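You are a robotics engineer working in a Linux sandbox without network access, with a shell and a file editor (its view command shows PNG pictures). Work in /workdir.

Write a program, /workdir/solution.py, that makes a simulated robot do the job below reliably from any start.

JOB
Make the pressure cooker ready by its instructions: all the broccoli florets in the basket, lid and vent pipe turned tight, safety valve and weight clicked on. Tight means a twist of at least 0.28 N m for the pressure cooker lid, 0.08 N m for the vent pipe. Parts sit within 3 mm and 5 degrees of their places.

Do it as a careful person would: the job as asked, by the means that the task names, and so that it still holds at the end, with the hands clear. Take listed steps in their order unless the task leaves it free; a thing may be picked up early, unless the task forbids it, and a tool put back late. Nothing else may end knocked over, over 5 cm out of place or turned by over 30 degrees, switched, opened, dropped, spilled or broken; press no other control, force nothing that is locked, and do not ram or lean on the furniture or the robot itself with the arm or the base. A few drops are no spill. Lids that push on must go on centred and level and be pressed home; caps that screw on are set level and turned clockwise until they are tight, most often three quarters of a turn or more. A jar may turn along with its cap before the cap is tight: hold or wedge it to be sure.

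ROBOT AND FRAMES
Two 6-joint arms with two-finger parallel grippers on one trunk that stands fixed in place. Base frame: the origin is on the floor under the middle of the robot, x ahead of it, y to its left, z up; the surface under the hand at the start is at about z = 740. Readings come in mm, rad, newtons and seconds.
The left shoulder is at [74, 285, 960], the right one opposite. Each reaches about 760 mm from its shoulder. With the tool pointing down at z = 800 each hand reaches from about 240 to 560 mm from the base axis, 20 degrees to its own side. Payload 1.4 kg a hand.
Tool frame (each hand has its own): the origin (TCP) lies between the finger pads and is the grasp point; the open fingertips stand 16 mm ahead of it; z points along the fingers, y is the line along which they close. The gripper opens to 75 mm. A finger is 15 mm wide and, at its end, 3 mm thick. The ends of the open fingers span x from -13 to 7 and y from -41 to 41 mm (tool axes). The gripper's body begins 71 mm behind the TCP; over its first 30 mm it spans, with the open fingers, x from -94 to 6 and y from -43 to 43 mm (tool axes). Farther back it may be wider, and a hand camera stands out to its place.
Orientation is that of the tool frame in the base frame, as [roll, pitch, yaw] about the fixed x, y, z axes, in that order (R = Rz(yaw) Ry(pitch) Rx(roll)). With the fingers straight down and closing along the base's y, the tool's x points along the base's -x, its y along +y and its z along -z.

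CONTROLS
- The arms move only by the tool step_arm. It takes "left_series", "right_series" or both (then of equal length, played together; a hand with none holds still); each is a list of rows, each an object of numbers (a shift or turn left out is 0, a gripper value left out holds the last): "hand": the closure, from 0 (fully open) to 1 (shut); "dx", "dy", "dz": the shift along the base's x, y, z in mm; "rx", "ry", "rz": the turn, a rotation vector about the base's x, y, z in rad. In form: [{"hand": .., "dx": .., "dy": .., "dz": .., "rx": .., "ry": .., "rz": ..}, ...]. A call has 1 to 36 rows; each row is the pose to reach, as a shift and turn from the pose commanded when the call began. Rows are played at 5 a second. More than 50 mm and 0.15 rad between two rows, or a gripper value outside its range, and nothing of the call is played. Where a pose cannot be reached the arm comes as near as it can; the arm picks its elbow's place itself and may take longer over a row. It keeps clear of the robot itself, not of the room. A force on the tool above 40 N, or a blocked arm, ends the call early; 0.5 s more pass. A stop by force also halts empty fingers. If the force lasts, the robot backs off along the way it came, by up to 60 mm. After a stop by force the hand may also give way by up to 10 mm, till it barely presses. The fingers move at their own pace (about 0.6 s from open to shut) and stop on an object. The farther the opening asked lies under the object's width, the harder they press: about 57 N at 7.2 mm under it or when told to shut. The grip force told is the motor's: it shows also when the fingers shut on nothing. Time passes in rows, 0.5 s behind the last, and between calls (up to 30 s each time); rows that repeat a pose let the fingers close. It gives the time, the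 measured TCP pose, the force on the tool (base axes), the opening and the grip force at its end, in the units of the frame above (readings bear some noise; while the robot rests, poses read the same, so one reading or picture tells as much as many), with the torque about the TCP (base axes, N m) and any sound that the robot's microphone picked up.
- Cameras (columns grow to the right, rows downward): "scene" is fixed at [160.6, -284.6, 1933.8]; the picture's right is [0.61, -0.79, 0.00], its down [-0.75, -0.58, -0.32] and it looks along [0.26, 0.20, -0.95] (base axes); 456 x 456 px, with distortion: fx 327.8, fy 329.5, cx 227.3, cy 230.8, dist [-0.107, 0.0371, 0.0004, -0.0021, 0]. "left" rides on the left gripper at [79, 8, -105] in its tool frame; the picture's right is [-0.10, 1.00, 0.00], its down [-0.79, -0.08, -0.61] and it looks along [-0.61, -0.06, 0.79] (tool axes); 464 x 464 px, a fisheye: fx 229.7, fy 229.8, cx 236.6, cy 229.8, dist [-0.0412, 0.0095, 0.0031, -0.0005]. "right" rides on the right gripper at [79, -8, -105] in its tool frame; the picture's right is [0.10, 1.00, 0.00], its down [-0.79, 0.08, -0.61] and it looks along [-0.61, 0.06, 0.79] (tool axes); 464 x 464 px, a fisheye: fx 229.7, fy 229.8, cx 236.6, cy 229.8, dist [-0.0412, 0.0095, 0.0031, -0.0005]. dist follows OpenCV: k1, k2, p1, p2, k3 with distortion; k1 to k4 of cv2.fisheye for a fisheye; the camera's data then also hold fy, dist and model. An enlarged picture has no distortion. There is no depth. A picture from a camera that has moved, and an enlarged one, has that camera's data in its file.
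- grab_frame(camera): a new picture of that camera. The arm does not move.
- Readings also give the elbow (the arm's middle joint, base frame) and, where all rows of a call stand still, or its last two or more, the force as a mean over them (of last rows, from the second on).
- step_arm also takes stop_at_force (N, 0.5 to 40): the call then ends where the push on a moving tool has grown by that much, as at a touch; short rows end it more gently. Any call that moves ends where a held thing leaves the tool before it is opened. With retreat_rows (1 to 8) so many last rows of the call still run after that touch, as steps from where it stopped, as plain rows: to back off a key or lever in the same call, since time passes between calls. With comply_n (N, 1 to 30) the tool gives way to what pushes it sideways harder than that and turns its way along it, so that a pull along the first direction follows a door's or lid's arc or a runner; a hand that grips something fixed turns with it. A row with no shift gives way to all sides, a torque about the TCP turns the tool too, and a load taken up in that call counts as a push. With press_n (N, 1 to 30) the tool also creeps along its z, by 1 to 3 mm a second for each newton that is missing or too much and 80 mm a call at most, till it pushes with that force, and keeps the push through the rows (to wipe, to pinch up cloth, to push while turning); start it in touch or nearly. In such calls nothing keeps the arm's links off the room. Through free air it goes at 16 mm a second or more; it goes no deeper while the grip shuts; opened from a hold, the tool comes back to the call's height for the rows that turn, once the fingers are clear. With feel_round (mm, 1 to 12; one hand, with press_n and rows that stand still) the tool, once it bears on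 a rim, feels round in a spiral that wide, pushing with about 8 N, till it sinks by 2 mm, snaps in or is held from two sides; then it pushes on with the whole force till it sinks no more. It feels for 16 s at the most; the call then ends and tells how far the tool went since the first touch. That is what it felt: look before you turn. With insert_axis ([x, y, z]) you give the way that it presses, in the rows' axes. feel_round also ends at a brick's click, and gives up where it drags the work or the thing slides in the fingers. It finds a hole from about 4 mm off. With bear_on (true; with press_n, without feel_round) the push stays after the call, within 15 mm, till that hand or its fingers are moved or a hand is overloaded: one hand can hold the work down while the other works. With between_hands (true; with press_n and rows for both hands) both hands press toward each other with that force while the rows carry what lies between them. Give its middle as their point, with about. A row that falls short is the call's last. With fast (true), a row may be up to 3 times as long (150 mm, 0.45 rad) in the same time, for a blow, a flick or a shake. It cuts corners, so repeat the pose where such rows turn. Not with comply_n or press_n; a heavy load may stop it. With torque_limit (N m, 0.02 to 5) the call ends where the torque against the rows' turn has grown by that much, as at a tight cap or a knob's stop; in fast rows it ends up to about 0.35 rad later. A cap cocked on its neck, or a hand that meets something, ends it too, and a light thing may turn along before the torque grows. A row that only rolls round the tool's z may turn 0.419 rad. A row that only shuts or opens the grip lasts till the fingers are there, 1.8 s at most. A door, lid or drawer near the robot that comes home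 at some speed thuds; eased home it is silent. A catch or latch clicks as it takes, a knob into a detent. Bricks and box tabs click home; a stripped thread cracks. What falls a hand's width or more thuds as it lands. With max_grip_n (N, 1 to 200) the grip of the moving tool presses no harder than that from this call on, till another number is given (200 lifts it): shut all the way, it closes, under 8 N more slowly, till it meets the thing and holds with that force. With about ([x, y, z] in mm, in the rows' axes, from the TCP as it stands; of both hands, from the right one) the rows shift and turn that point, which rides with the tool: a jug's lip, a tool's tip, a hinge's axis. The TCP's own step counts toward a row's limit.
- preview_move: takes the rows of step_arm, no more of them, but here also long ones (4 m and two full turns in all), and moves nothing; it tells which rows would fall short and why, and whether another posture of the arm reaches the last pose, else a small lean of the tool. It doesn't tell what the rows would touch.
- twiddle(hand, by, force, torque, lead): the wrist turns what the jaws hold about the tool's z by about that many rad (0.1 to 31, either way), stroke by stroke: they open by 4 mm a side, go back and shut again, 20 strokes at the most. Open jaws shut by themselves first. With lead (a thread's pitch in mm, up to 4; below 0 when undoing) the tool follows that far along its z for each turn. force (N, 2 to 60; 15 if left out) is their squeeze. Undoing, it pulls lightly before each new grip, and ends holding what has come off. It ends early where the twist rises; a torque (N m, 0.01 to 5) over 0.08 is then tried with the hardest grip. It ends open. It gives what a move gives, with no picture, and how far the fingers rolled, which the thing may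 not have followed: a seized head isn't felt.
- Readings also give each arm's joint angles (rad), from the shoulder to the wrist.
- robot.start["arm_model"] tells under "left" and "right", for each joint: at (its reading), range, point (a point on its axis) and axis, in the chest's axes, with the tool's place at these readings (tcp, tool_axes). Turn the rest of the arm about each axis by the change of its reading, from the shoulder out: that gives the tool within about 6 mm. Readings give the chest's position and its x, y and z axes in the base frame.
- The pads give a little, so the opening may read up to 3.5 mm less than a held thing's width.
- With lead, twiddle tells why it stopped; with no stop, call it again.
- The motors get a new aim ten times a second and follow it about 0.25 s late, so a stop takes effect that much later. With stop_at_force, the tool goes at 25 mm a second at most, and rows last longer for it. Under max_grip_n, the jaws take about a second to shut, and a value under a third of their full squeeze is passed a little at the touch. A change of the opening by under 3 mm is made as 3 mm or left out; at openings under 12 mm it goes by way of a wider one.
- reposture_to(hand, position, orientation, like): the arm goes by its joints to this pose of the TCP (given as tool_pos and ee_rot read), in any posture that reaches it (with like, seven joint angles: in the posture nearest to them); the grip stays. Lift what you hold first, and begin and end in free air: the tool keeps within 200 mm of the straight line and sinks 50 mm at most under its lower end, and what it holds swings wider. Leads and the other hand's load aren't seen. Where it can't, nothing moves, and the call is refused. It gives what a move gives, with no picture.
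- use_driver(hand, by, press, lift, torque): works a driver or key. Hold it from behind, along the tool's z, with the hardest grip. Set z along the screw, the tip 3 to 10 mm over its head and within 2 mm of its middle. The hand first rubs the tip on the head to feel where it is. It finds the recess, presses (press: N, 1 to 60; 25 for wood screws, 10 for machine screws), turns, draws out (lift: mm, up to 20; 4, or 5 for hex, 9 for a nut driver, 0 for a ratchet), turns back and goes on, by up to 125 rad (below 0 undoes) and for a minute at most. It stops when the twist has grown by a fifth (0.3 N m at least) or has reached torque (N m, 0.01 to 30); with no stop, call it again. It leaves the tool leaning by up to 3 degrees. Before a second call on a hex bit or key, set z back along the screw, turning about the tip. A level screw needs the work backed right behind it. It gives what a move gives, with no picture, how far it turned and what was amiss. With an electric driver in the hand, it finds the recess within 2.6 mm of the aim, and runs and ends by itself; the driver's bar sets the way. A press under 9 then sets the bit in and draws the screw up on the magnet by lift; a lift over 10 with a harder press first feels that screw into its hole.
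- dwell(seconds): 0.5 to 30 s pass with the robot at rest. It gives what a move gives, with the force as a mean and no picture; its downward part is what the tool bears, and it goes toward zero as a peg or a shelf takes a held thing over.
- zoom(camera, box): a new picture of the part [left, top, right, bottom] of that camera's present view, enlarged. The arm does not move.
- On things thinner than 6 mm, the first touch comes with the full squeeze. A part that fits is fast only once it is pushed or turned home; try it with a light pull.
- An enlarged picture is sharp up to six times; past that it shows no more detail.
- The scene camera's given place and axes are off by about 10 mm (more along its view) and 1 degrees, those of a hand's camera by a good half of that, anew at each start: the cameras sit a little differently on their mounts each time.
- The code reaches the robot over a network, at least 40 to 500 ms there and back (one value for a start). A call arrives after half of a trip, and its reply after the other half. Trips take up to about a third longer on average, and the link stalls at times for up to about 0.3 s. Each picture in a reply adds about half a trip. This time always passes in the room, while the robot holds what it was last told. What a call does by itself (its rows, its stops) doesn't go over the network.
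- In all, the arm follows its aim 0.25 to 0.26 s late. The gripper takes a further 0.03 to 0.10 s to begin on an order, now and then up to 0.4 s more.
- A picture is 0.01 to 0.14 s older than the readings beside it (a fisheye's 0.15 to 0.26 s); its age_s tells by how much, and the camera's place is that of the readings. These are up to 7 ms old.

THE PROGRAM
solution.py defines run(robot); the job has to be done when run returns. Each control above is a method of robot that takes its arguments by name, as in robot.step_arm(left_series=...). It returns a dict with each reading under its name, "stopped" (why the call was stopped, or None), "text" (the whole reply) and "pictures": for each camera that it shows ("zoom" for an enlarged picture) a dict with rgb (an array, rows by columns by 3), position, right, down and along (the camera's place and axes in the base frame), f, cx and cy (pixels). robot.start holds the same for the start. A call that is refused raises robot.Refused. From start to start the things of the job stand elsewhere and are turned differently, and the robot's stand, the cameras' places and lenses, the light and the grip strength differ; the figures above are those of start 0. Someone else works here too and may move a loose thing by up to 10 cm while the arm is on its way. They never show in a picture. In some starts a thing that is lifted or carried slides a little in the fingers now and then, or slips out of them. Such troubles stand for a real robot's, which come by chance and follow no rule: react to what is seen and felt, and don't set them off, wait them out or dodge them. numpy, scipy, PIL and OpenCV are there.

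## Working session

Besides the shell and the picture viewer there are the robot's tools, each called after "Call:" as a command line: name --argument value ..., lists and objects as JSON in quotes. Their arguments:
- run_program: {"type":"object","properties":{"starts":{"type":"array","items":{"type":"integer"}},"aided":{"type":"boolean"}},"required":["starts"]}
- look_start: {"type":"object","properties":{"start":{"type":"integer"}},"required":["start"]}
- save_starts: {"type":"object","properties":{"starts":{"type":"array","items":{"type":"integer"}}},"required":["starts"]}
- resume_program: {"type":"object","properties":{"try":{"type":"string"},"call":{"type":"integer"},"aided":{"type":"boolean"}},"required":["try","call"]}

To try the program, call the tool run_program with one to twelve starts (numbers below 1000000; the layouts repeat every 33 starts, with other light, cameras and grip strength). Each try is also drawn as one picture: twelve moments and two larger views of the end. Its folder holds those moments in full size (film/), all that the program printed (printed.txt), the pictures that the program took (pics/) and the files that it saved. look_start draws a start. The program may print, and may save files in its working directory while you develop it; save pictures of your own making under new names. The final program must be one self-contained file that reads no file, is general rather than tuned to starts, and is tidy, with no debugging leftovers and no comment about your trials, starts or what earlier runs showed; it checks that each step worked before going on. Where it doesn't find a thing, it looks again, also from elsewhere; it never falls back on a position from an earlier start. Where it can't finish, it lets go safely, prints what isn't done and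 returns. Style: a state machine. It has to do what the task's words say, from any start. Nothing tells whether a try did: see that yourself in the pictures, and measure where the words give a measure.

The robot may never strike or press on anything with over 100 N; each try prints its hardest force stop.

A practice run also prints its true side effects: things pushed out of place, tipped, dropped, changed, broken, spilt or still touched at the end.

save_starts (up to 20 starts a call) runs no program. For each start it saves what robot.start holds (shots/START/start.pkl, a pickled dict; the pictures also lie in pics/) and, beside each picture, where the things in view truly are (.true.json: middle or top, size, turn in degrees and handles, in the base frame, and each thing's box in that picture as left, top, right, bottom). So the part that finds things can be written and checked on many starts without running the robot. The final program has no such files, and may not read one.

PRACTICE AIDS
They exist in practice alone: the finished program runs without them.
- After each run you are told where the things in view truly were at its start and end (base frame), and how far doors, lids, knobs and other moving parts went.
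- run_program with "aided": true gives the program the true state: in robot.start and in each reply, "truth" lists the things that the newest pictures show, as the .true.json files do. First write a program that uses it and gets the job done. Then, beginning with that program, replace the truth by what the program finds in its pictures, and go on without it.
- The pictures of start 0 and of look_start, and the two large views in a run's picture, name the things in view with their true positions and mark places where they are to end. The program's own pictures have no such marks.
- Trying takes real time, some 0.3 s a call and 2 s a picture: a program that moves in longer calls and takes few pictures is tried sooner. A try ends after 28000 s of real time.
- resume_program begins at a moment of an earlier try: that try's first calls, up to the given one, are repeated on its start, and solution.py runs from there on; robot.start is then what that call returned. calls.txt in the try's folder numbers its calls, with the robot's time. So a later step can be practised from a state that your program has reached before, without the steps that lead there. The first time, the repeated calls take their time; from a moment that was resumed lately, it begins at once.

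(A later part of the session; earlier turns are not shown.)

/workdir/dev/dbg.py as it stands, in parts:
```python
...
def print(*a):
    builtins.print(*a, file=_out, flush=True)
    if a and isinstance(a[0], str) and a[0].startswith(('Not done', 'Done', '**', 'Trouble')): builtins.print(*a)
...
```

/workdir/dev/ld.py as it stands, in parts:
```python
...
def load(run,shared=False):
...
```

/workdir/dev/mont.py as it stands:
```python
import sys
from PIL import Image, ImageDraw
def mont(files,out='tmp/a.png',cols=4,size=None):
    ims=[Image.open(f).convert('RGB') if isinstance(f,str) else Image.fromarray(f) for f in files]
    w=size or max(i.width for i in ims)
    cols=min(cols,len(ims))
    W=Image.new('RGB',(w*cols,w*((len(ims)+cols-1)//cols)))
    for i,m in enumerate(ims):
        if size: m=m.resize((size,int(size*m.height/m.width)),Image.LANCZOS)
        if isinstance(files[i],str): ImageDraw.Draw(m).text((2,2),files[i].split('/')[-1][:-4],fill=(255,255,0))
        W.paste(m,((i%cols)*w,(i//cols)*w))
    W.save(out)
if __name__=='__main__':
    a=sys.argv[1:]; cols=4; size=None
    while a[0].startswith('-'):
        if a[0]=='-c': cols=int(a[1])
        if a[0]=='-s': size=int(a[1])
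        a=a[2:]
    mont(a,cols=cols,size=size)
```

```bash
cd /workdir && cat dev/src/57_search.py; cat dev/ld.py dev/refit.py dev/see.py | head -120
```

```text
# ---------------------------------------------------------------- searching the table

CELL = 3.0
GRID = np.stack(np.meshgrid(np.arange(130, 1000, CELL), np.arange(-750, 870, CELL), indexing="ij"), -1)


def plan_view(view, height):
    """The picture laid onto a level plane, and where it shows that plane well."""
    points = np.dstack([GRID, np.full(GRID.shape[:2], height)])
    pixels = view.project(points)
    steep = np.linalg.norm(points - view.eye, axis=-1) < 2.6 * (view.eye[2] - height)
    return view.sample(view.sharp, pixels), view.shows(pixels) & steep


def tints(logs):
    """Red over green, green over blue, and green, as logarithms."""
    return logs @ np.array([[1, 0, 0], [-1, 1, 1], [0, -1, 0]], np.float32)


def table_tint(views):
    """The commonest colour on the table's level before the robot."""
    samples = []
    for view in views:
        image, shown = plan_view(view, TABLE)
        samples.append(tints(image[shown & (np.abs(GRID - [520, 60]) < [200, 450]).all(2)]))
    samples = np.vstack(samples)
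    tint = np.median(samples, 0)
    for _ in range(3):
        tint = np.median(samples[np.linalg.norm(samples[:, :2] - tint[:2], axis=1) < 0.2], 0)
    return tint


def circle_places(view, radius, height, count=4):
    """Where the picture shows circles of about that radius at about that height."""
    image, shown = plan_view(view, height)
    slope = cv2.Sobel(image, cv2.CV_32F, 0, 1) + 1j * cv2.Sobel(image, cv2.CV_32F, 1, 0)
    slope = (slope * slope).sum(2) / ((np.abs(slope) ** 2).sum(2) + 1.0) * shown
    steps = np.arange(-int(1.2 * radius / CELL), int(1.2 * radius / CELL) + 1) * CELL
    offsets, votes = steps[:, None] + 1j * steps, 0
    for scale in (0.93, 1.0, 1.07):
        band = np.exp(-0.5 * ((np.abs(offsets) - scale * radius) / 3) ** 2)
        kernel = band / band.sum() * np.exp(2j * np.angle(offsets))
        votes = np.maximum(votes, sum(cv2.filter2D(part(slope), -1, part(kernel), borderType=cv2.BORDER_CONSTANT)
                                      for part in (np.real, np.imag)))
    tops = (votes == ndimage.maximum_filter(votes, 15)) & (votes > 0.2)
    return GRID[tops][np.argsort(-votes[tops])[:count]]


def coloured_right(view, frame, bands):
    """Whether circles round the thing's middle are as warm in colour, beside the table's, as they should be."""
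    for radius, height, least, most in bands:
        pixels = view.project(apply(frame, circle(radius, height)))
        warmth = (tints(view.sample(view.sharp, pixels)) - view.arm.table_tint)[view.shows(pixels), :2].sum(1)
        if len(warmth) and np.mean((warmth > least) & (warmth < most)) < 0.5:
            return False
    return True


def best_cluster(votes, width):
    """Of (place, merit, ...) tuples, those around the place that has most merit near it."""
    def near(vote):
        return [other for other in votes if flat_distance(vote[0], other[0]) < width]
    return max((near(vote) for vote in votes), key=lambda group: sum(one[1] for one in group), default=[])


def round_sightings(thing, views, others=()):
    """Fits of a big round thing, clear of the others, that agree with each other, as (place, merit, view, fit)."""
    votes = []
    for view in views:
        for x, y in circle_places(view, thing.radius - 2, thing.level + thing.pivot):
            if any(flat_distance((x, y), other.place) < 0.6 * (thing.radius + other.radius) for other in others):
                continue
            found = fit(view, thing.edges, pose([x, y, thing.level]), leeway(18, 18, 0.05), 12, thing.pivot)
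            if found.seen > 0.45 and found.score > 0.48 and coloured_right(view, found.frame, thing.bands):
                merit = (found.score - 0.35) * np.exp(-0.5 * ((found.place[2] - thing.level) / 30) ** 2)
                votes.append((found.place, merit, view, found))
    return best_cluster(votes, 55)


def hidden_by(view, things, margin=4.0):
    """The picture's pixels that those things cover."""
    return view.covered([thing.hull(margin) for thing in things if thing.frame is not None])


def blobs(view, thing, height, hidden=False):
    """Patches of the thing's colour and size, as (place at that height, pixels)."""
    blur = 0.8 if view.fisheye is not None else 2.0
    mask = thing.coloured(tints(view.logs(blur)) - view.arm.table_tint) & (view.clear > 0) & ~np.asarray(hidden)
    count, labels = cv2.connectedComponents(cv2.morphologyEx(mask.astype(np.uint8), cv2.MORPH_CLOSE, np.ones((3, 3))))
    found = []
    for label in 1 + np.flatnonzero(np.bincount(labels.ravel(), minlength=count)[1:] >= 12):
        pixels = np.argwhere(labels == label)[:, ::-1].astype(float)
        middle = pixels.mean(0)
        ray, right, down = view.rays(middle + [[0, 0], [1, 0], [0, 1]])
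        place = view.on_level(middle, height)
        area = len(pixels) * norm(np.cross(right - ray, down - ray)) * norm(place - view.eye) ** 2
        narrow, wide = np.linalg.eigvalsh(np.cov(pixels.T) + np.eye(2) / 12)
        compact = wide < 12 * narrow and len(pixels) > 7 * np.sqrt(narrow * wide)
        if ray[2] < -0.15 and compact and thing.area[0] < area < thing.area[1]:
            found.append((place, pixels))
    return found


def small_sightings(thing, views, covers, chart):
    """Places on the table where a small thing seems to be, the likeliest first."""
    votes = []
    for view in views:
        for place, _ in blobs(view, thing, TABLE + 3 + thing.pivot, hidden_by(view, covers)):
            if chart.on_table(place, -8) and norm(place - view.eye) < 750:
                votes.append((place, (350 / max(norm(place - view.eye), 250)) ** 2))
    places = []
    while votes:
        group = best_cluster(votes, 22)
        places.append(np.average([vote[0] for vote in group], 0, [vote[1] for vote in group]))
        votes = [vote for vote in votes if flat_distance(vote[0], places[-1]) > 35]
    return places


def distance_map(mask):
    """The distance from the marked cells in mm, negative inside them."""
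    if not mask.any():
        return np.full(mask.shape, 1000.0)
    return CELL * (ndimage.distance_transform_edt(~mask) - ndimage.distance_transform_edt(mask))


def look_up(chart, points):
    cells = np.round((np.asarray(points)[..., :2] - GRID[0, 0]) / CELL).astype(int)
    return chart[np.clip(cells[..., 0], 0, chart.shape[0] - 1), np.clip(cells[..., 1], 0, chart.shape[1] - 1)]


def opened(mask, cells):
    return cv2.morphologyEx(mask.astype(np.uint8), cv2.MORPH_OPEN, np.ones((cells, cells))) > 0


class Chart:
    """The table without the job's parts: its edges, the prep board, other low things and the instruction card."""

    def __init__(self, views, things, drying_place):
        layers = []
        for view in views:
            image, shown = plan_view(view, TABLE + 3)
            pixels = np.clip(np.round(view.project(np.dstack([GRID, np.full(shown.shape, TABLE + 3)]))), 0, view.size - 1)
            shown &= ~hidden_by(view, things, 6)[pixels[..., 1].astype(int), pixels[..., 0].astype(int)]
            layers.append(np.ma.array(tints(image) - view.arm.table_tint, mask=np.dstack([~shown] * 3)))
        red, green, light = np.moveaxis(np.ma.median(np.ma.stack(layers), 0).filled(0.0), 2, 0)
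        grey, yellow = red + green < -0.2, green - red + 0.25 * light > 0.21
        wood = ~grey & ~yellow
        x, y = GRID[:, 0, 0], GRID[0, :, 1]
        share = ndimage.uniform_filter1d(wood[:, (y > -300) & (y < 500)].mean(1), 3)
        self.front = x[np.flatnonzero((share < 0.35) & (x < 420)).max(initial=0)] + CELL
        share = ndimage.uniform_filter1d(wood[(x > self.front + 5) & (x < self.front + 330)].mean(0), 3)
        self.right = y[np.flatnonzero((share < 0.2) & (y < -380)).max(initial=0)] + CELL
        self.left = y[np.flatnonzero((share < 0.2) & (y > 480)).min(initial=len(y) - 1)] - CELL
        self.inside = np.min([GRID[..., 0] - self.front, GRID[..., 1] - self.right, self.left - GRID[..., 1]], 0)

        board = np.zeros(wood.shape, np.uint8)
        cream = opened((red < -0.14) & (light > 0.5) & (self.inside > 0) & (GRID[..., 0] < self.front + 280), 3)
        count, labels = cv2.connectedComponents(cv2.dilate(cream.astype(np.uint8), np.ones((9, 9))))
        if count > 1:
            cells = np.argwhere(cream & (labels == np.argmax(np.bincount(labels[cream]))))[:, ::-1]
            cv2.fillConvexPoly(board, np.round(cv2.boxPoints(cv2.minAreaRect(cells))).astype(np.int32), 1)
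        self.board = distance_map(board > 0)
        other = (self.inside > 6) & (self.board > 7)
        self.card = distance_map(opened(grey & other & (GRID[..., 0] > self.front + 280), 15))
        _, labels = cv2.connectedComponents(opened(yellow & other & (red > -0.25), 4).astype(np.uint8))
        low = (labels > 0) & (np.bincount(labels.ravel())[labels] * CELL ** 2 > 800)
        self.low = distance_map(low | (np.linalg.norm(GRID - drying_place[:2], axis=2) < 100))

    def on_table(self, place, margin):
        return look_up(self.inside, place) > margin and look_up(self.card, place) > margin

    def level(self, place):
        return TABLE + 8.0 if look_up(self.board, place) < 0 else TABLE


NO_POSTS = np.zeros((0, 5))
BODY_FRONT, BODY_TOP = 146.0, 912.0


class Room:
    """All that a hand and its load have to keep clear of."""

    def __init__(self, chart, posts):
        self.chart, self.posts = chart, np.vstack([NO_POSTS, *posts])

    def clearance(self, centres, sizes):
        """For each bunch of balls, with their radii and allowances, the least distance from the room."""
        height, (radii, allowances) = centres[..., 2], sizes.T

        def apart(beside, above):
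            return np.hypot(np.maximum(beside, 0), np.maximum(above, 0)) + np.minimum(np.maximum(beside, above), 0)

        least = np.minimum(height - TABLE + allowances, apart(centres[..., 0] - BODY_FRONT, height - BODY_TOP))
        for x, y, inner, outer, top in self.posts:
            close = np.hypot(centres[..., 0, 0] - x, centres[..., 0, 1] - y) < outer + 320
            out = np.hypot(centres[close, :, 0] - x, centres[close, :, 1] - y)
            distance = apart(np.maximum(out - outer, inner - out), height[close] - top)
            least[close] = np.minimum(least[close], distance + allowances)
        if self.chart is not None:
            least = np.minimum(least, centres[..., 1] - self.chart.right)
            for layer, top in ((self.chart.board, 8), (self.chart.low, 12), (self.chart.card, 275)):
                least = np.minimum(least, apart(look_up(layer, centres), height - TABLE - top) + allowances)
        return np.min(least - radii, -1)
import sys, pickle, glob; sys.path.insert(0,'/workdir'); sys.path.insert(0,'/workdir/dev')
import numpy as np, cv2
np.set_printoptions(precision=2, suppress=True, linewidth=200)
for f in sorted(glob.glob('/workdir/dev/src/*.py')): exec(compile(open(f).read(),f,'exec'))
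from mont import mont
class FakeArm(Arm):
    reading=None; opening=None
    def __init__(self,side,mount,errors=None):
        self.side=side; self.reach=Reach([60,300 if side=='left' else -300,960]); self.mount=mount; self.errors=np.zeros(14) if errors is None else errors
def load(run,shared=False):
    L=pickle.load(open('/workdir/runs/%s/log.pkl'%run,'rb')); arms={}
    for e in L:
        if 'pic' not in e: continue
        e['pic']['rgb']=cv2.imdecode(e['pic']['rgb'],1); e['run']=run
        a=arms.setdefault(e['side'],FakeArm(e['side'],e['mount'])) if shared else FakeArm(e['side'],e['mount'],e.get('errors'))
        a.reading=e['tool']; a.opening=e['opening']; e['arm']=a
        e['v']=View(e['pic'],a)
    return L
def truths(L):
    T={}
    for e in L:
        for t in e['truth'] or []: T[(t['name'].split()[-1] if 'board' not in t['name'] else t['name'].split()[1],tuple(t['centre']))]=t
    return T
def dots(im,v,X,col=(0,255,0),S=1):
    for u in v.project(X):
        if np.all(np.abs(u)<5000):
            u=np.round((u+.5)*S-.5).astype(int)
            if 0<=u[0]<im.shape[1] and 0<=u[1]<im.shape[0]: im[u[1],u[0]]=col
def bright(rgb,S=1):
    im=cv2.resize(rgb,None,fx=S,fy=S,interpolation=cv2.INTER_CUBIC) if S!=1 else rgb
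    return (255*(im/255.)**.7).astype(np.uint8)
# refit logged fits with other models: cases(name) -> (view, logged fit, truth)
from ld import *
import os
def cases(name,runs,least=0.3,near=25):
    out=[]
    for r in runs:
        L=load(r)
        for i,e in enumerate(L):
            fs=[f for f in e.get('fits',[]) if f['name']==name]
            if not fs: continue
            f=max(fs,key=lambda f:f['score'])
            ts=[t for t in e['truth'] or [] if t['name'].split()[-1]==name]
            if not ts: continue
            t=ts[0]; c=apply(f['frame'],[0,0,t['size'][2]/2])
            if norm(c-t['centre'])<near: out.append((r,i,e['v'],f,t))
    return out
def sheet(items,cols=5,S=300):
    ims=[]
    for v,pts,label in items:
        u=v.project(pts); lo,hi=u.min(0),u.max(0); c=(lo+hi)/2; h=max(hi-lo)*.65; k=S/(2*h)
        M=np.array([[k,0,S/2-k*c[0]],[0,k,S/2-k*c[1]]]); im=bright(cv2.warpAffine(v.rgb,M,(S,S),flags=cv2.INTER_CUBIC))
        for p in u[v.shows(u)]@M[:,:2].T+M[:,2]: cv2.circle(im,(int(round(p[0])),int(round(p[1]))),1,(0,255,0),-1)
        cv2.putText(im,label,(3,13),0,.45,(255,255,0),1); ims.append(im)
    while len(ims)%cols: ims.append(0*ims[0])
    cv2.imwrite('/workdir/tmp/a.png',np.vstack([np.hstack(ims[i:i+cols]) for i in range(0,len(ims),cols)])[...,::-1])
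import sys,pickle,glob,cv2,numpy as np
run=sorted(glob.glob('/workdir/runs/%s*'%sys.argv[1]))[-1]; L=pickle.load(open(run+'/log.pkl','rb')); ims=[]
a=sys.argv[2:]; raw='-r' in a; big='-b' in a; a=[x for x in a if x[0]!='-' or x[1].isdigit()]
idx=[]
for x in a: idx+=list(range(*map(int,x.split(':')))) if ':' in x else [int(x)]
S=2 if big else 1
for i in idx:
    e=L[i]; im=cv2.imdecode(e['pic']['rgb'],1); im=cv2.resize(im,None,fx=S,fy=S,interpolation=cv2.INTER_CUBIC); im=(255*(im/255.)**.7).astype(np.uint8)
    best={}
    for f in e['fits']:
        if f['name'] not in best or f['score']>best[f['name']]['score']: best[f['name']]=f
    for f,c in zip([] if raw else best.values(),[(0,255,0),(255,0,255),(0,255,255),(255,255,0)]):
        for p in f['pixels']: cv2.circle(im,tuple(int(round(k)) for k in (p+.5)*S-.5),S-1,c,-1)
    cv2.putText(im,'%d %s'%(i,' '.join('%s %.2f'%(f['name'],f['score']) for f in best.values())),(4,14),0,.45,(255,255,0),1); ims.append(im)
c=min(len(ims),2 if big else 3 if len(ims) in(3,5,6,9) else 4)
while len(ims)%c: ims.append(0*ims[0])
cv2.imwrite('/workdir/tmp/a.png',np.vstack([np.hstack(ims[i:i+c]) for i in range(0,len(ims),c)])[...,::-1])
```

```bash
cd /workdir && grep -v '^   #' runs/024_start4/debug.txt | sed -n 1,120p | cut -c1-220
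```

```text
== look_around call 0 cpu 0
== draw_lid call 32 cpu 10
== clear_way call 32 cpu 10
   way [382. 294.] 322.15587841912804 ['trivet']
   plan trivet: left cost 8.0 lean 4 roll -13 spot (array([373., 564., 740.]), '')
   shut 3.5 force 58.4 moved [-0.8  0.2  0.6] F [-0.6  1.3  2.6]
== slide_pot call 52 cpu 11
   shut 15.4 force 57.8 moved [-1.8 -0.4 -0.8] F [-3.5  2.  -1. ]
   lag [-11.7   0.6  -0. ] [ 3.7 -0.7  0.5]
   lag [-3.  -0.4 -1.4] [ 4.7 -1.4  1.7]
   lag [-5.1  0.1 -1.3] [-1.1 -0.9  4.3]
== put_trivet call 69 cpu 12
   plan trivet: left cost 1.8 lean 10 roll -0 spot None
   shut 3.5 force 58.1 moved [-0.2 -0.3  0.2] F [-1.7 -1.   1.6]
   seated trivet [-1.8  0.5  2.8] 0.36705376919213945
   shut 3.2 force 57.7 moved [-0.   1.1 -0. ] F [ 0.1 -1.1  0.7]
   seated trivet [-0.7 -0.1  2.7] 0.729208675028999
== put_basket call 102 cpu 13
   plan basket: left cost 4.3 lean 30 roll 4 spot None
   shut 17.0 force 58.2 moved [0.  0.9 1. ] F [-1.2  1.5 -1.1]
   seated basket [-1.4 -0.5 30.4] 1.306225860375664
== put_florets call 128 cpu 14
   plan floret: left cost 0.6 lean 0 roll -36 spot None
   shut 44.5 force 6.6 moved [ 0.5 -0.9  1. ] F [-0.2 -1.2  0. ]
   greens 1060
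== put_florets call 157 cpu 15
   plan floret: left cost 8.7 lean 0 roll 5 spot None
   shut 40.3 force 5.1 moved [ 0.3 -0.  -0.9] F [-0.8 -0.2  0.4]
   !! stopped left stopped in row 4 (left hand): the held thing left the tool; the commanded pose is now the measured one
Trouble: the floret did not get to its seat.
== recover call 185 cpu 15
   shut 21.8 force 3.2 moved [-1.3  0.   0.1] F [-0.9  0.1  1.2]
== put_florets call 190 cpu 15
   greens 2104
== put_florets call 192 cpu 15
   plan floret: left cost 11.2 lean 0 roll -98 spot None
   ~~ ["left hand out of reach, approached as far as the arm can: row 3 (row 3: the arm would meet the robot's body; short by 7.0 mm and 0.0 rad)"]
   ~~ ["left hand out of reach, approached as far as the arm can: row 1 (row 1: the arm would meet the robot's body; short by 3.0 mm and 0.0 rad)"]
   ~~ ["left hand out of reach, approached as far as the arm can: row 1 (row 1: the arm would meet the robot's body; short by 4.0 mm and 0.0 rad)"]
   ~~ ["left hand out of reach, approached as far as the arm can: row 1 (row 1: the arm would meet the robot's body; short by 6.0 mm and 0.0 rad)"]
Trouble: the fingers missed the floret.
== recover call 208 cpu 16
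== put_florets call 212 cpu 16
   plan floret: left cost 10.2 lean 0 roll -89 spot None
   ~~ ["left hand out of reach, approached as far as the arm can: row 3 (row 3: the arm would meet the robot's body; short by 4.0 mm and 0.0 rad)"]
   ~~ ["left hand out of reach, approached as far as the arm can: row 1 (row 1: the arm would meet the robot's body; short by 4.0 mm and 0.0 rad)"]
   ~~ ["left hand out of reach, approached as far as the arm can: row 1 (row 1: the arm would meet the robot's body; short by 4.0 mm and 0.0 rad)"]
   ~~ ["left hand out of reach, approached as far as the arm can: row 1 (row 1: the arm would meet the robot's body; short by 4.0 mm and 0.0 rad)"]
   ~~ ["left hand out of reach, approached as far as the arm can: row 1 (row 1: the arm would meet the robot's body; short by 4.0 mm and 0.0 rad)"]
   ~~ ["left hand out of reach, approached as far as the arm can: row 1 (row 1: the arm would meet the robot's body; short by 4.0 mm and 0.0 rad)"]
Trouble: the fingers missed the floret.
== recover call 223 cpu 16
== put_florets call 225 cpu 16
   plan floret: left cost 17.1 lean 0 roll 57 spot (array([328., 510., 740.]), '')
   shut 41.3 force 8.0 moved [-0.2 -0.5 -0.5] F [0.4 0.4 0.1]
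   plan floret: left cost 8.9 lean 0 roll -91 spot None
   plan floret: left cost 16.8 lean 0 roll 31 spot (array([328., 510., 740.]), '')
   shut 42.9 force 7.3 moved [ 0.1 -0.3 -0.3] F [-1.3 -0.8  0.4]
   plan floret: left cost 8.9 lean 0 roll -91 spot None
   plan floret: left cost 16.9 lean 0 roll 35 spot (array([328., 510., 740.]), '')
   shut 42.2 force 7.3 moved [0.7 1.  0.7] F [-0.2  1.   1.2]
   plan floret: left cost 8.9 lean 0 roll -91 spot None
   plan floret: left cost 16.8 lean 0 roll 32 spot (array([328., 510., 740.]), '')
   shut 42.6 force 7.0 moved [0.5 0.5 0.5] F [-0.2  0.1  0.4]
   plan floret: left cost 8.9 lean 0 roll -91 spot None
   plan floret: left cost 16.9 lean 0 roll 34 spot (array([328., 510., 740.]), '')
   plan floret: left cost 8.9 lean 0 roll -85 spot None
Trouble: the floret could not be got hold of.
== finish call 306 cpu 32
Not done: florets in the basket, sealing ring on the pot, lid on the pot, lid turned tight, vent pipe turned tight, safety valve clicked on, weight clicked on
```

```bash
cd /workdir && grep -h 'floret' runs/024_start*/debug.txt runs/022_start*/debug.txt | grep '^   #' | cut -c1-200 | head -70
```

```text
   #48 floret (array([433. , -65.7, 748. ]), 57) ([423.0, -71.0, 768.0], 72.0, 0, array([-9.8,  5.5, 20. ]))
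   #49 floret (array([427.7, -64.3, 748. ]), 60) ([423.0, -71.0, 768.0], 72.0, 0, array([-8.1,  0.8, 20. ]))
   #50 floret (array([428.4, -65.1, 748. ]), 61) ([423.0, -71.0, 768.0], 72.0, 0, array([-7.7,  1.8, 20. ]))
   #53 floret (array([442.6,   2.8, 748. ]), -6) ([430.0, 10.0, 769.0], 0.0, 0, array([-13.2,   6. ,  21. ]))
   #54 floret (array([443.6,   3.4, 748. ]), -13) ([430.0, 10.0, 769.0], 0.0, 0, array([-14.7,   3.5,  21. ]))
   #55 floret (array([444. ,   3.9, 748. ]), -16) ([430.0, 10.0, 769.0], 0.0, 0, array([-15.2,   2. ,  21. ]))
   #58 floret (array([444.5,  81.8, 748. ]), -2) ([430.0, 85.0, 768.0], 0.0, 0, array([-14.5,   2.7,  20. ]))
   #59 floret (array([445. ,  81.4, 748. ]), -1) ([430.0, 85.0, 768.0], 0.0, 0, array([-15. ,   3.4,  20. ]))
   #60 floret (array([446.2,  81.3, 748. ]), 0) ([430.0, 85.0, 768.0], 0.0, 0, array([-16.2,   3.7,  20. ]))
   #41 floret (array([343.5, 231.7, 748. ]), -7) ([330.0, 235.0, 768.0], 0.0, 0, array([-13.8,   1.5,  20. ]))
   #42 floret (array([343.9, 232.8, 748. ]), -6) ([330.0, 235.0, 768.0], 0.0, 0, array([-14. ,   0.7,  20. ]))
   #43 floret (array([344.1, 231.4, 748. ]), -8) ([330.0, 235.0, 768.0], 0.0, 0, array([-14.4,   1.7,  20. ]))
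   #46 floret (array([320.4,  69.6, 748. ]), -77) ([313.0, 81.0, 768.0], -69.0, 0, array([-12.8,  -4.7,  20. ]))
   #47 floret (array([321.1,  68.6, 748. ]), -80) ([313.0, 81.0, 768.0], -69.0, 0, array([-13.6,  -5.9,  20. ]))
   #48 floret (array([321.2,  68.1, 748. ]), -82) ([313.0, 81.0, 768.0], -69.0, 0, array([-13.9,  -6.3,  20. ]))
   #53 floret (array([343. , 155.6, 748. ]), -14) ([330.0, 160.0, 769.0], 0.0, 0, array([-13.6,   1.1,  21. ]))
   #54 floret (array([343.4, 156.4, 748. ]), -11) ([330.0, 160.0, 769.0], 0.0, 0, array([-13.8,   0.9,  21. ]))
   #55 floret (array([345.1, 155.9, 748. ]), -6) ([330.0, 160.0, 769.0], 0.0, 0, array([-15.4,   2.4,  21. ]))
   #39 floret (array([355., -38., 748.]), -88) ([345.0, -25.0, 768.0], -79.0, 0, array([-13.4,  -9.5,  20. ]))
   #40 floret (array([354.2, -38.2, 748. ]), -87) ([345.0, -25.0, 768.0], -79.0, 0, array([-13.7,  -8.4,  20. ]))
   #41 floret (array([354.2, -38.3, 748. ]), -87) ([345.0, -25.0, 768.0], -79.0, 0, array([-13.8,  -8.5,  20. ]))
   #45 floret (array([348.9, 134.7, 748. ]), -4) ([330.0, 135.0, 768.0], 0.0, 0, array([-18.9,  -1. ,  20. ]))
   #46 floret (array([349.2, 134. , 748. ]), -3) ([330.0, 135.0, 768.0], 0.0, 0, array([-19.3,   0.1,  20. ]))
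   #47 floret (array([350. , 132.9, 748. ]), -4) ([330.0, 135.0, 768.0], 0.0, 0, array([-20.1,   0.7,  20. ]))
   #53 floret (array([276.3,  65.8, 740. ]), -154) ([276.0, 70.0, 764.0], 196.0, 14, array([-1.6, -3.9, 24. ]))
   #54 floret (array([273.4,  66.9, 740. ]), -164) ([276.0, 70.0, 764.0], 196.0, 14, array([-3.3, -2.2, 24. ]))
   #55 floret (array([272.,  66., 740.]), -165) ([276.0, 70.0, 764.0], 196.0, 14, array([-4.9, -2.8, 24. ]))
   #57 floret (array([273.1,  66.3, 740. ]), -164) ([276.0, 70.0, 764.0], 196.0, 14, array([-3.8, -2.8, 24. ]))
   #58 floret (array([273.2,  66.8, 740. ]), -164) ([276.0, 70.0, 764.0], 196.0, 14, array([-3.6, -2.3, 24. ]))
   #60 floret (array([274.4,  66.4, 740. ]), -153) ([276.0, 70.0, 764.0], 196.0, 14, array([-3. , -2.5, 24. ]))
   #61 floret (array([275.6,  66.6, 740. ]), -139) ([276.0, 70.0, 764.0], 196.0, 14, array([-2.5, -2.3, 24. ]))
   #62 floret (array([328.6, 514.2, 740. ]), -106) ([322.0, 524.0, 761.0], 255.0, 0, array([-7.5, -9.1, 21. ]))
   #63 floret (array([328.9, 513.9, 740. ]), -92) ([322.0, 524.0, 761.0], 255.0, 0, array([-9.9, -7.2, 21. ]))
   #64 floret (array([329.6, 515.2, 740. ]), -84) ([322.0, 524.0, 761.0], 255.0, 0, array([-9.5, -6.6, 21. ]))
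   #65 floret (array([326.8, 509. , 740. ]), -103) ([320.0, 519.0, 761.0], 259.0, 0, array([-8.2, -8.8, 21. ]))
   #66 floret (array([327. , 508.4, 740. ]), -91) ([320.0, 519.0, 761.0], 259.0, 0, array([-10.4,  -7.2,  21. ]))
   #67 floret (array([328.4, 509.5, 740. ]), -77) ([320.0, 519.0, 761.0], 259.0, 0, array([-11.1,  -6.2,  21. ]))
   #68 floret (array([326.8, 508.4, 740. ]), -106) ([321.0, 518.0, 761.0], 255.0, 0, array([-7.6, -8.2, 21. ]))
   #69 floret (array([327.5, 508.4, 740. ]), -94) ([321.0, 518.0, 761.0], 255.0, 0, array([-9.1, -7.2, 21. ]))
   #70 floret (array([327.9, 509.9, 740. ]), -83) ([321.0, 518.0, 761.0], 255.0, 0, array([-8.9, -5.8, 21. ]))
   #71 floret (array([327.8, 508.9, 740. ]), -103) ([321.0, 519.0, 761.0], 258.0, 0, array([-8.2, -8.9, 21. ]))
   #72 floret (array([327.9, 508.8, 740. ]), -96) ([321.0, 519.0, 761.0], 258.0, 0, array([-9.5, -7.8, 21. ]))
   #73 floret (array([328.7, 510.4, 740. ]), -74) ([321.0, 519.0, 761.0], 258.0, 0, array([-10.4,  -5. ,  21. ]))
   #74 floret (array([327.2, 509.3, 740. ]), -103) ([321.0, 519.0, 761.0], 258.0, 0, array([-8.1, -8.2, 21. ]))
   #48 floret (array([341.5, -62.9, 748. ]), -11) ([330.0, -65.0, 768.0], 0.0, 0, array([-10.9,  -4.3,  20. ]))
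   #49 floret (array([335.6, -64.4, 748. ]), -34) ([330.0, -65.0, 768.0], 0.0, 0, array([-4.3, -3.7, 20. ]))
   #50 floret (array([337.6, -63.2, 748. ]), -11) ([330.0, -65.0, 768.0], 0.0, 0, array([-7.1, -3.3, 20. ]))
   #51 floret (array([337.7, -63.7, 748. ]), -24) ([330.0, -65.0, 768.0], 0.0, 0, array([-6.5, -4.4, 20. ]))
   #52 floret (array([339.4, -63. , 748. ]), -9) ([330.0, -65.0, 768.0], 0.0, 0, array([-8.9, -3.4, 20. ]))
   #53 floret (array([337.6, -63.5, 748. ]), -21) ([330.0, -65.0, 768.0], 0.0, 0, array([-6.5, -4.2, 20. ]))
   #54 floret (array([340.1, -62.9, 748. ]), -8) ([330.0, -65.0, 768.0], 0.0, 0, array([-9.7, -3.6, 20. ]))
   #58 floret (array([327.2,  -6.9, 748. ]), -114) ([329.0, 0.0, 769.0], 261.0, 0, array([-7. , -1.1, 21. ]))
   #59 floret (array([327.7,  -8.3, 748. ]), -108) ([329.0, 0.0, 769.0], 261.0, 0, array([-8.3, -1.4, 21. ]))
   #60 floret (array([326.6,  -9.4, 748. ]), -109) ([329.0, 0.0, 769.0], 261.0, 0, array([-9.7, -0.8, 21. ]))
   #63 floret (array([339.7,  87.8, 748. ]), -3) ([330.0, 85.0, 768.0], 0.0, 0, array([-9.6, -3.3, 20. ]))
   #64 floret (array([341.4,  87.6, 748. ]), 1) ([330.0, 85.0, 768.0], 0.0, 0, array([-11.5,  -2.3,  20. ]))
   #65 floret (array([340.3,  86.9, 748. ]), -2) ([330.0, 85.0, 768.0], 0.0, 0, array([-10.3,  -2.2,  20. ]))
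   #46 floret (array([297.9,  -5.3, 748. ]), 40) ([300.0, -15.0, 767.0], 64.0, 3, array([-4.6, -8.7, 19. ]))
   #47 floret (array([298.9,  -6.3, 748. ]), 47) ([300.0, -15.0, 767.0], 64.0, 3, array([-5.7, -6.7, 19. ]))
   #48 floret (array([298.6,  -5.2, 748. ]), 55) ([300.0, -15.0, 767.0], 64.0, 3, array([-7.2, -6.8, 19. ]))
   #52 floret (array([333.6,  60.1, 748. ]), -10) ([330.0, 60.0, 769.0], 0.0, 0, array([-3.5, -0.8, 21. ]))
   #53 floret (array([333.8,  60.7, 748. ]), -9) ([330.0, 60.0, 769.0], 0.0, 0, array([-3.7, -1.3, 21. ]))
   #54 floret (array([334.7,  60.6, 748. ]), -11) ([330.0, 60.0, 769.0], 0.0, 0, array([-4.5, -1.5, 21. ]))
   #57 floret (array([333.6, 135.7, 748. ]), -5) ([330.0, 135.0, 768.0], 0.0, 0, array([-3.6, -1. , 20. ]))
   #58 floret (array([333.9, 136.7, 748. ]), 1) ([330.0, 135.0, 768.0], 0.0, 0, array([-4. , -1.6, 20. ]))
   #59 floret (array([333.5, 136.4, 748. ]), -2) ([330.0, 135.0, 768.0], 0.0, 0, array([-3.4, -1.5, 20. ]))
   #62 floret (array([425.4,  40.3, 748. ]), 2) ([416.0, 37.0, 768.0], 14.0, 0, array([-9.5, -3.1, 20. ]))
   #63 floret (array([426.6,  41.5, 748. ]), 3) ([416.0, 37.0, 768.0], 14.0, 0, array([-10.8,  -3.9,  20. ]))
   #64 floret (array([427.3,  41.3, 748. ]), 3) ([416.0, 37.0, 768.0], 14.0, 0, array([-11.4,  -3.7,  20. ]))
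   #67 floret (array([407. , 113.5, 748. ]), 9) ([398.0, 109.0, 769.0], 14.0, 0, array([-9.5, -3.1, 21. ]))
```

```bash
cd /workdir && grep -n 'floret' runs/024_start4/debug.txt | grep '#' | cut -c1-40 | head -40; python3 - <<'E'
import json,glob
f=sorted(glob.glob('shots/4/pics/*.true.json'))[0]
for t in json.load(open(f)) if isinstance(json.load(open(f)),list) else json.load(open(f)).get('things',[]): print(t)
E
```

```text
66:   #39 floret (array([355., -38., 748
68:   #40 floret (array([354.2, -38.2, 7
69:   #41 floret (array([354.2, -38.3, 7
76:   #45 floret (array([348.9, 134.7, 7
78:   #46 floret (array([349.2, 134. , 7
79:   #47 floret (array([350. , 132.9, 7
93:   #53 floret (array([276.3,  65.8, 7
95:   #54 floret (array([273.4,  66.9, 7
96:   #55 floret (array([272.,  66., 740
106:   #57 floret (array([273.1,  66.3, 
110:   #58 floret (array([273.2,  66.8, 
119:   #60 floret (array([274.4,  66.4, 
120:   #61 floret (array([275.6,  66.6, 
123:   #62 floret (array([328.6, 514.2, 
125:   #63 floret (array([328.9, 513.9, 
126:   #64 floret (array([329.6, 515.2, 
129:   #65 floret (array([326.8, 509. , 
131:   #66 floret (array([327. , 508.4, 
132:   #67 floret (array([328.4, 509.5, 
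135:   #68 floret (array([326.8, 508.4, 
137:   #69 floret (array([327.5, 508.4, 
138:   #70 floret (array([327.9, 509.9, 
141:   #71 floret (array([327.8, 508.9, 
143:   #72 floret (array([327.9, 508.8, 
144:   #73 floret (array([328.7, 510.4, 
146:   #74 floret (array([327.2, 509.3, 
{'name': 'pressure cooker pot', 'centre': [520.0, 60.0, 797.0], 'size': [244.0, 184.0, 114.0], 'yaw': -90.0, 'tilt': 0, 'foot_top_z': [740.0, 854.0], 'box': [193, 207, 301, 296]}
{'name': 'steamer trivet', 'centre': [377.0, 272.0, 752.0], 'size': [145.0, 145.0, 25.0], 'yaw': -78.0, 'tilt': 0, 'foot_top_z': [740.0, 765.0], 'box': [306, 140, 376, 210]}
{'name': 'steamer basket', 'centre': [373.0, -147.0, 777.0], 'size': [146.0, 146.0, 74.0], 'yaw': -89.0, 'tilt': 0, 'foot_top_z': [740.0, 814.0], 'box': [98, 158, 169, 227]}
{'name': 'broccoli floret', 'centre': [330.0, 135.0, 768.0], 'size': [46.0, 50.0, 40.0], 'yaw': -90.0, 'tilt': 0, 'foot_top_z': [748.0, 788.0], 'box': [262, 145, 289, 175]}
{'name': 'broccoli floret', 'centre': [276.0, 70.0, 764.0], 'size': [46.0, 50.0, 41.0], 'yaw': 106.0, 'tilt': 14, 'foot_top_z': [737.0, 790.0], 'box': [220, 118, 248, 147]}
{'name': 'broccoli floret', 'centre': [345.0, -25.0, 768.0], 'size': [46.0, 49.0, 40.0], 'yaw': -169.0, 'tilt': 0, 'foot_top_z': [748.0, 788.0], 'box': [174, 165, 201, 190]}
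{'name': 'sealing ring', 'centre': [586.0, -204.0, 759.0], 'size': [174.0, 174.0, 9.0], 'yaw': -75.0, 'tilt': 0, 'foot_top_z': [755.0, 764.0], 'box': [115, 239, 165, 282]}
{'name': 'pressure cooker lid', 'centre': [720.0, 348.0, 769.0], 'size': [195.0, 195.0, 58.0], 'yaw': 140.0, 'tilt': 0, 'foot_top_z': [740.0, 798.0], 'box': [349, 252, 369, 271]}
{'name': 'safety valve', 'centre': [522.0, 322.0, 750.0], 'size': [18.0, 18.0, 20.0], 'yaw': 68.0, 'tilt': 0, 'foot_top_z': [740.0, 760.0], 'box': [344, 225, 353, 233]}
{'name': 'vent pipe', 'centre': [405.0, -336.0, 748.0], 'size': [17.0, 20.0, 32.0], 'yaw': -108.0, 'tilt': 90, 'foot_top_z': [740.0, 757.0], 'box': [73, 210, 86, 218]}
{'name': 'pressure weight', 'centre': [353.0, -319.0, 756.0], 'size': [30.0, 30.0, 33.0], 'yaw': 45.0, 'tilt': 0, 'foot_top_z': [740.0, 773.0], 'box': [67, 188, 82, 205]}
{'name': 'cream prep board', 'centre': [335.0, 60.0, 744.0], 'size': [210.0, 85.0, 8.0], 'yaw': -90.0, 'tilt': 0, 'foot_top_z': [740.0, 748.0], 'box': [170, 135, 292, 186]}
{'name': 'long drying board', 'centre': [586.0, -204.0, 747.0], 'size': [110.0, 190.0, 15.0], 'yaw': -75.0, 'tilt': 0, 'foot_top_z': [740.0, 755.0], 'box': [111, 229, 162, 275]}
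{'name': 'valve holder', 'centre': [360.0, 410.0, 744.0], 'size': [48.0, 46.0, 9.0], 'yaw': -90.0, 'tilt': 0, 'foot_top_z': [740.0, 749.0], 'box': [382, 156, 403, 181]}
```

```bash
cd /workdir && python3 dev/see.py 024_start4 46 53 55 62 63 64 43 51 52
```

```text
(no output)
```

View /workdir/tmp/a.png

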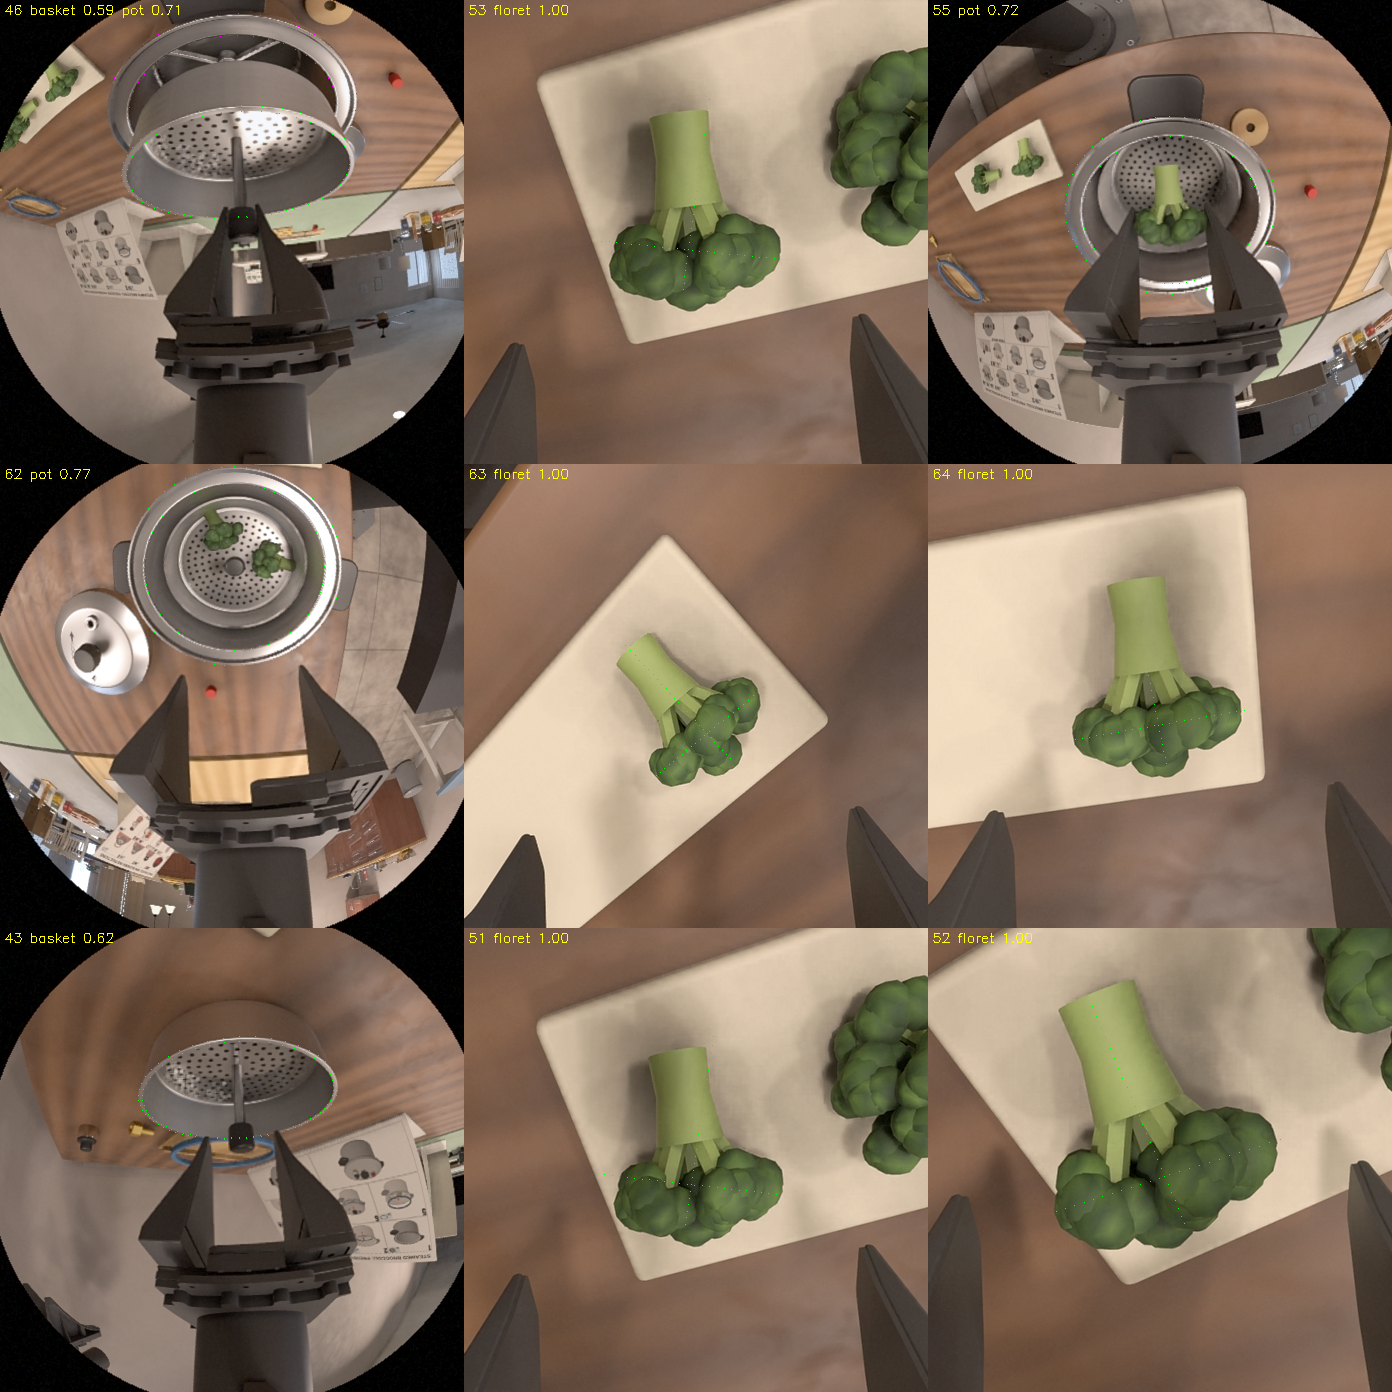

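```bash
cd /workdir && sed -i "s#run=sorted(glob.glob('/workdir/runs/%s\*'%sys.argv\[1\]))\[-1\]#run=sorted(glob.glob('/workdir/runs/%s*'%sys.argv[1]))[0]#" dev/see.py && python3 dev/see.py 024_start4 46 53 55 62 63 64 48 49 52
```

```text
(no output)
```

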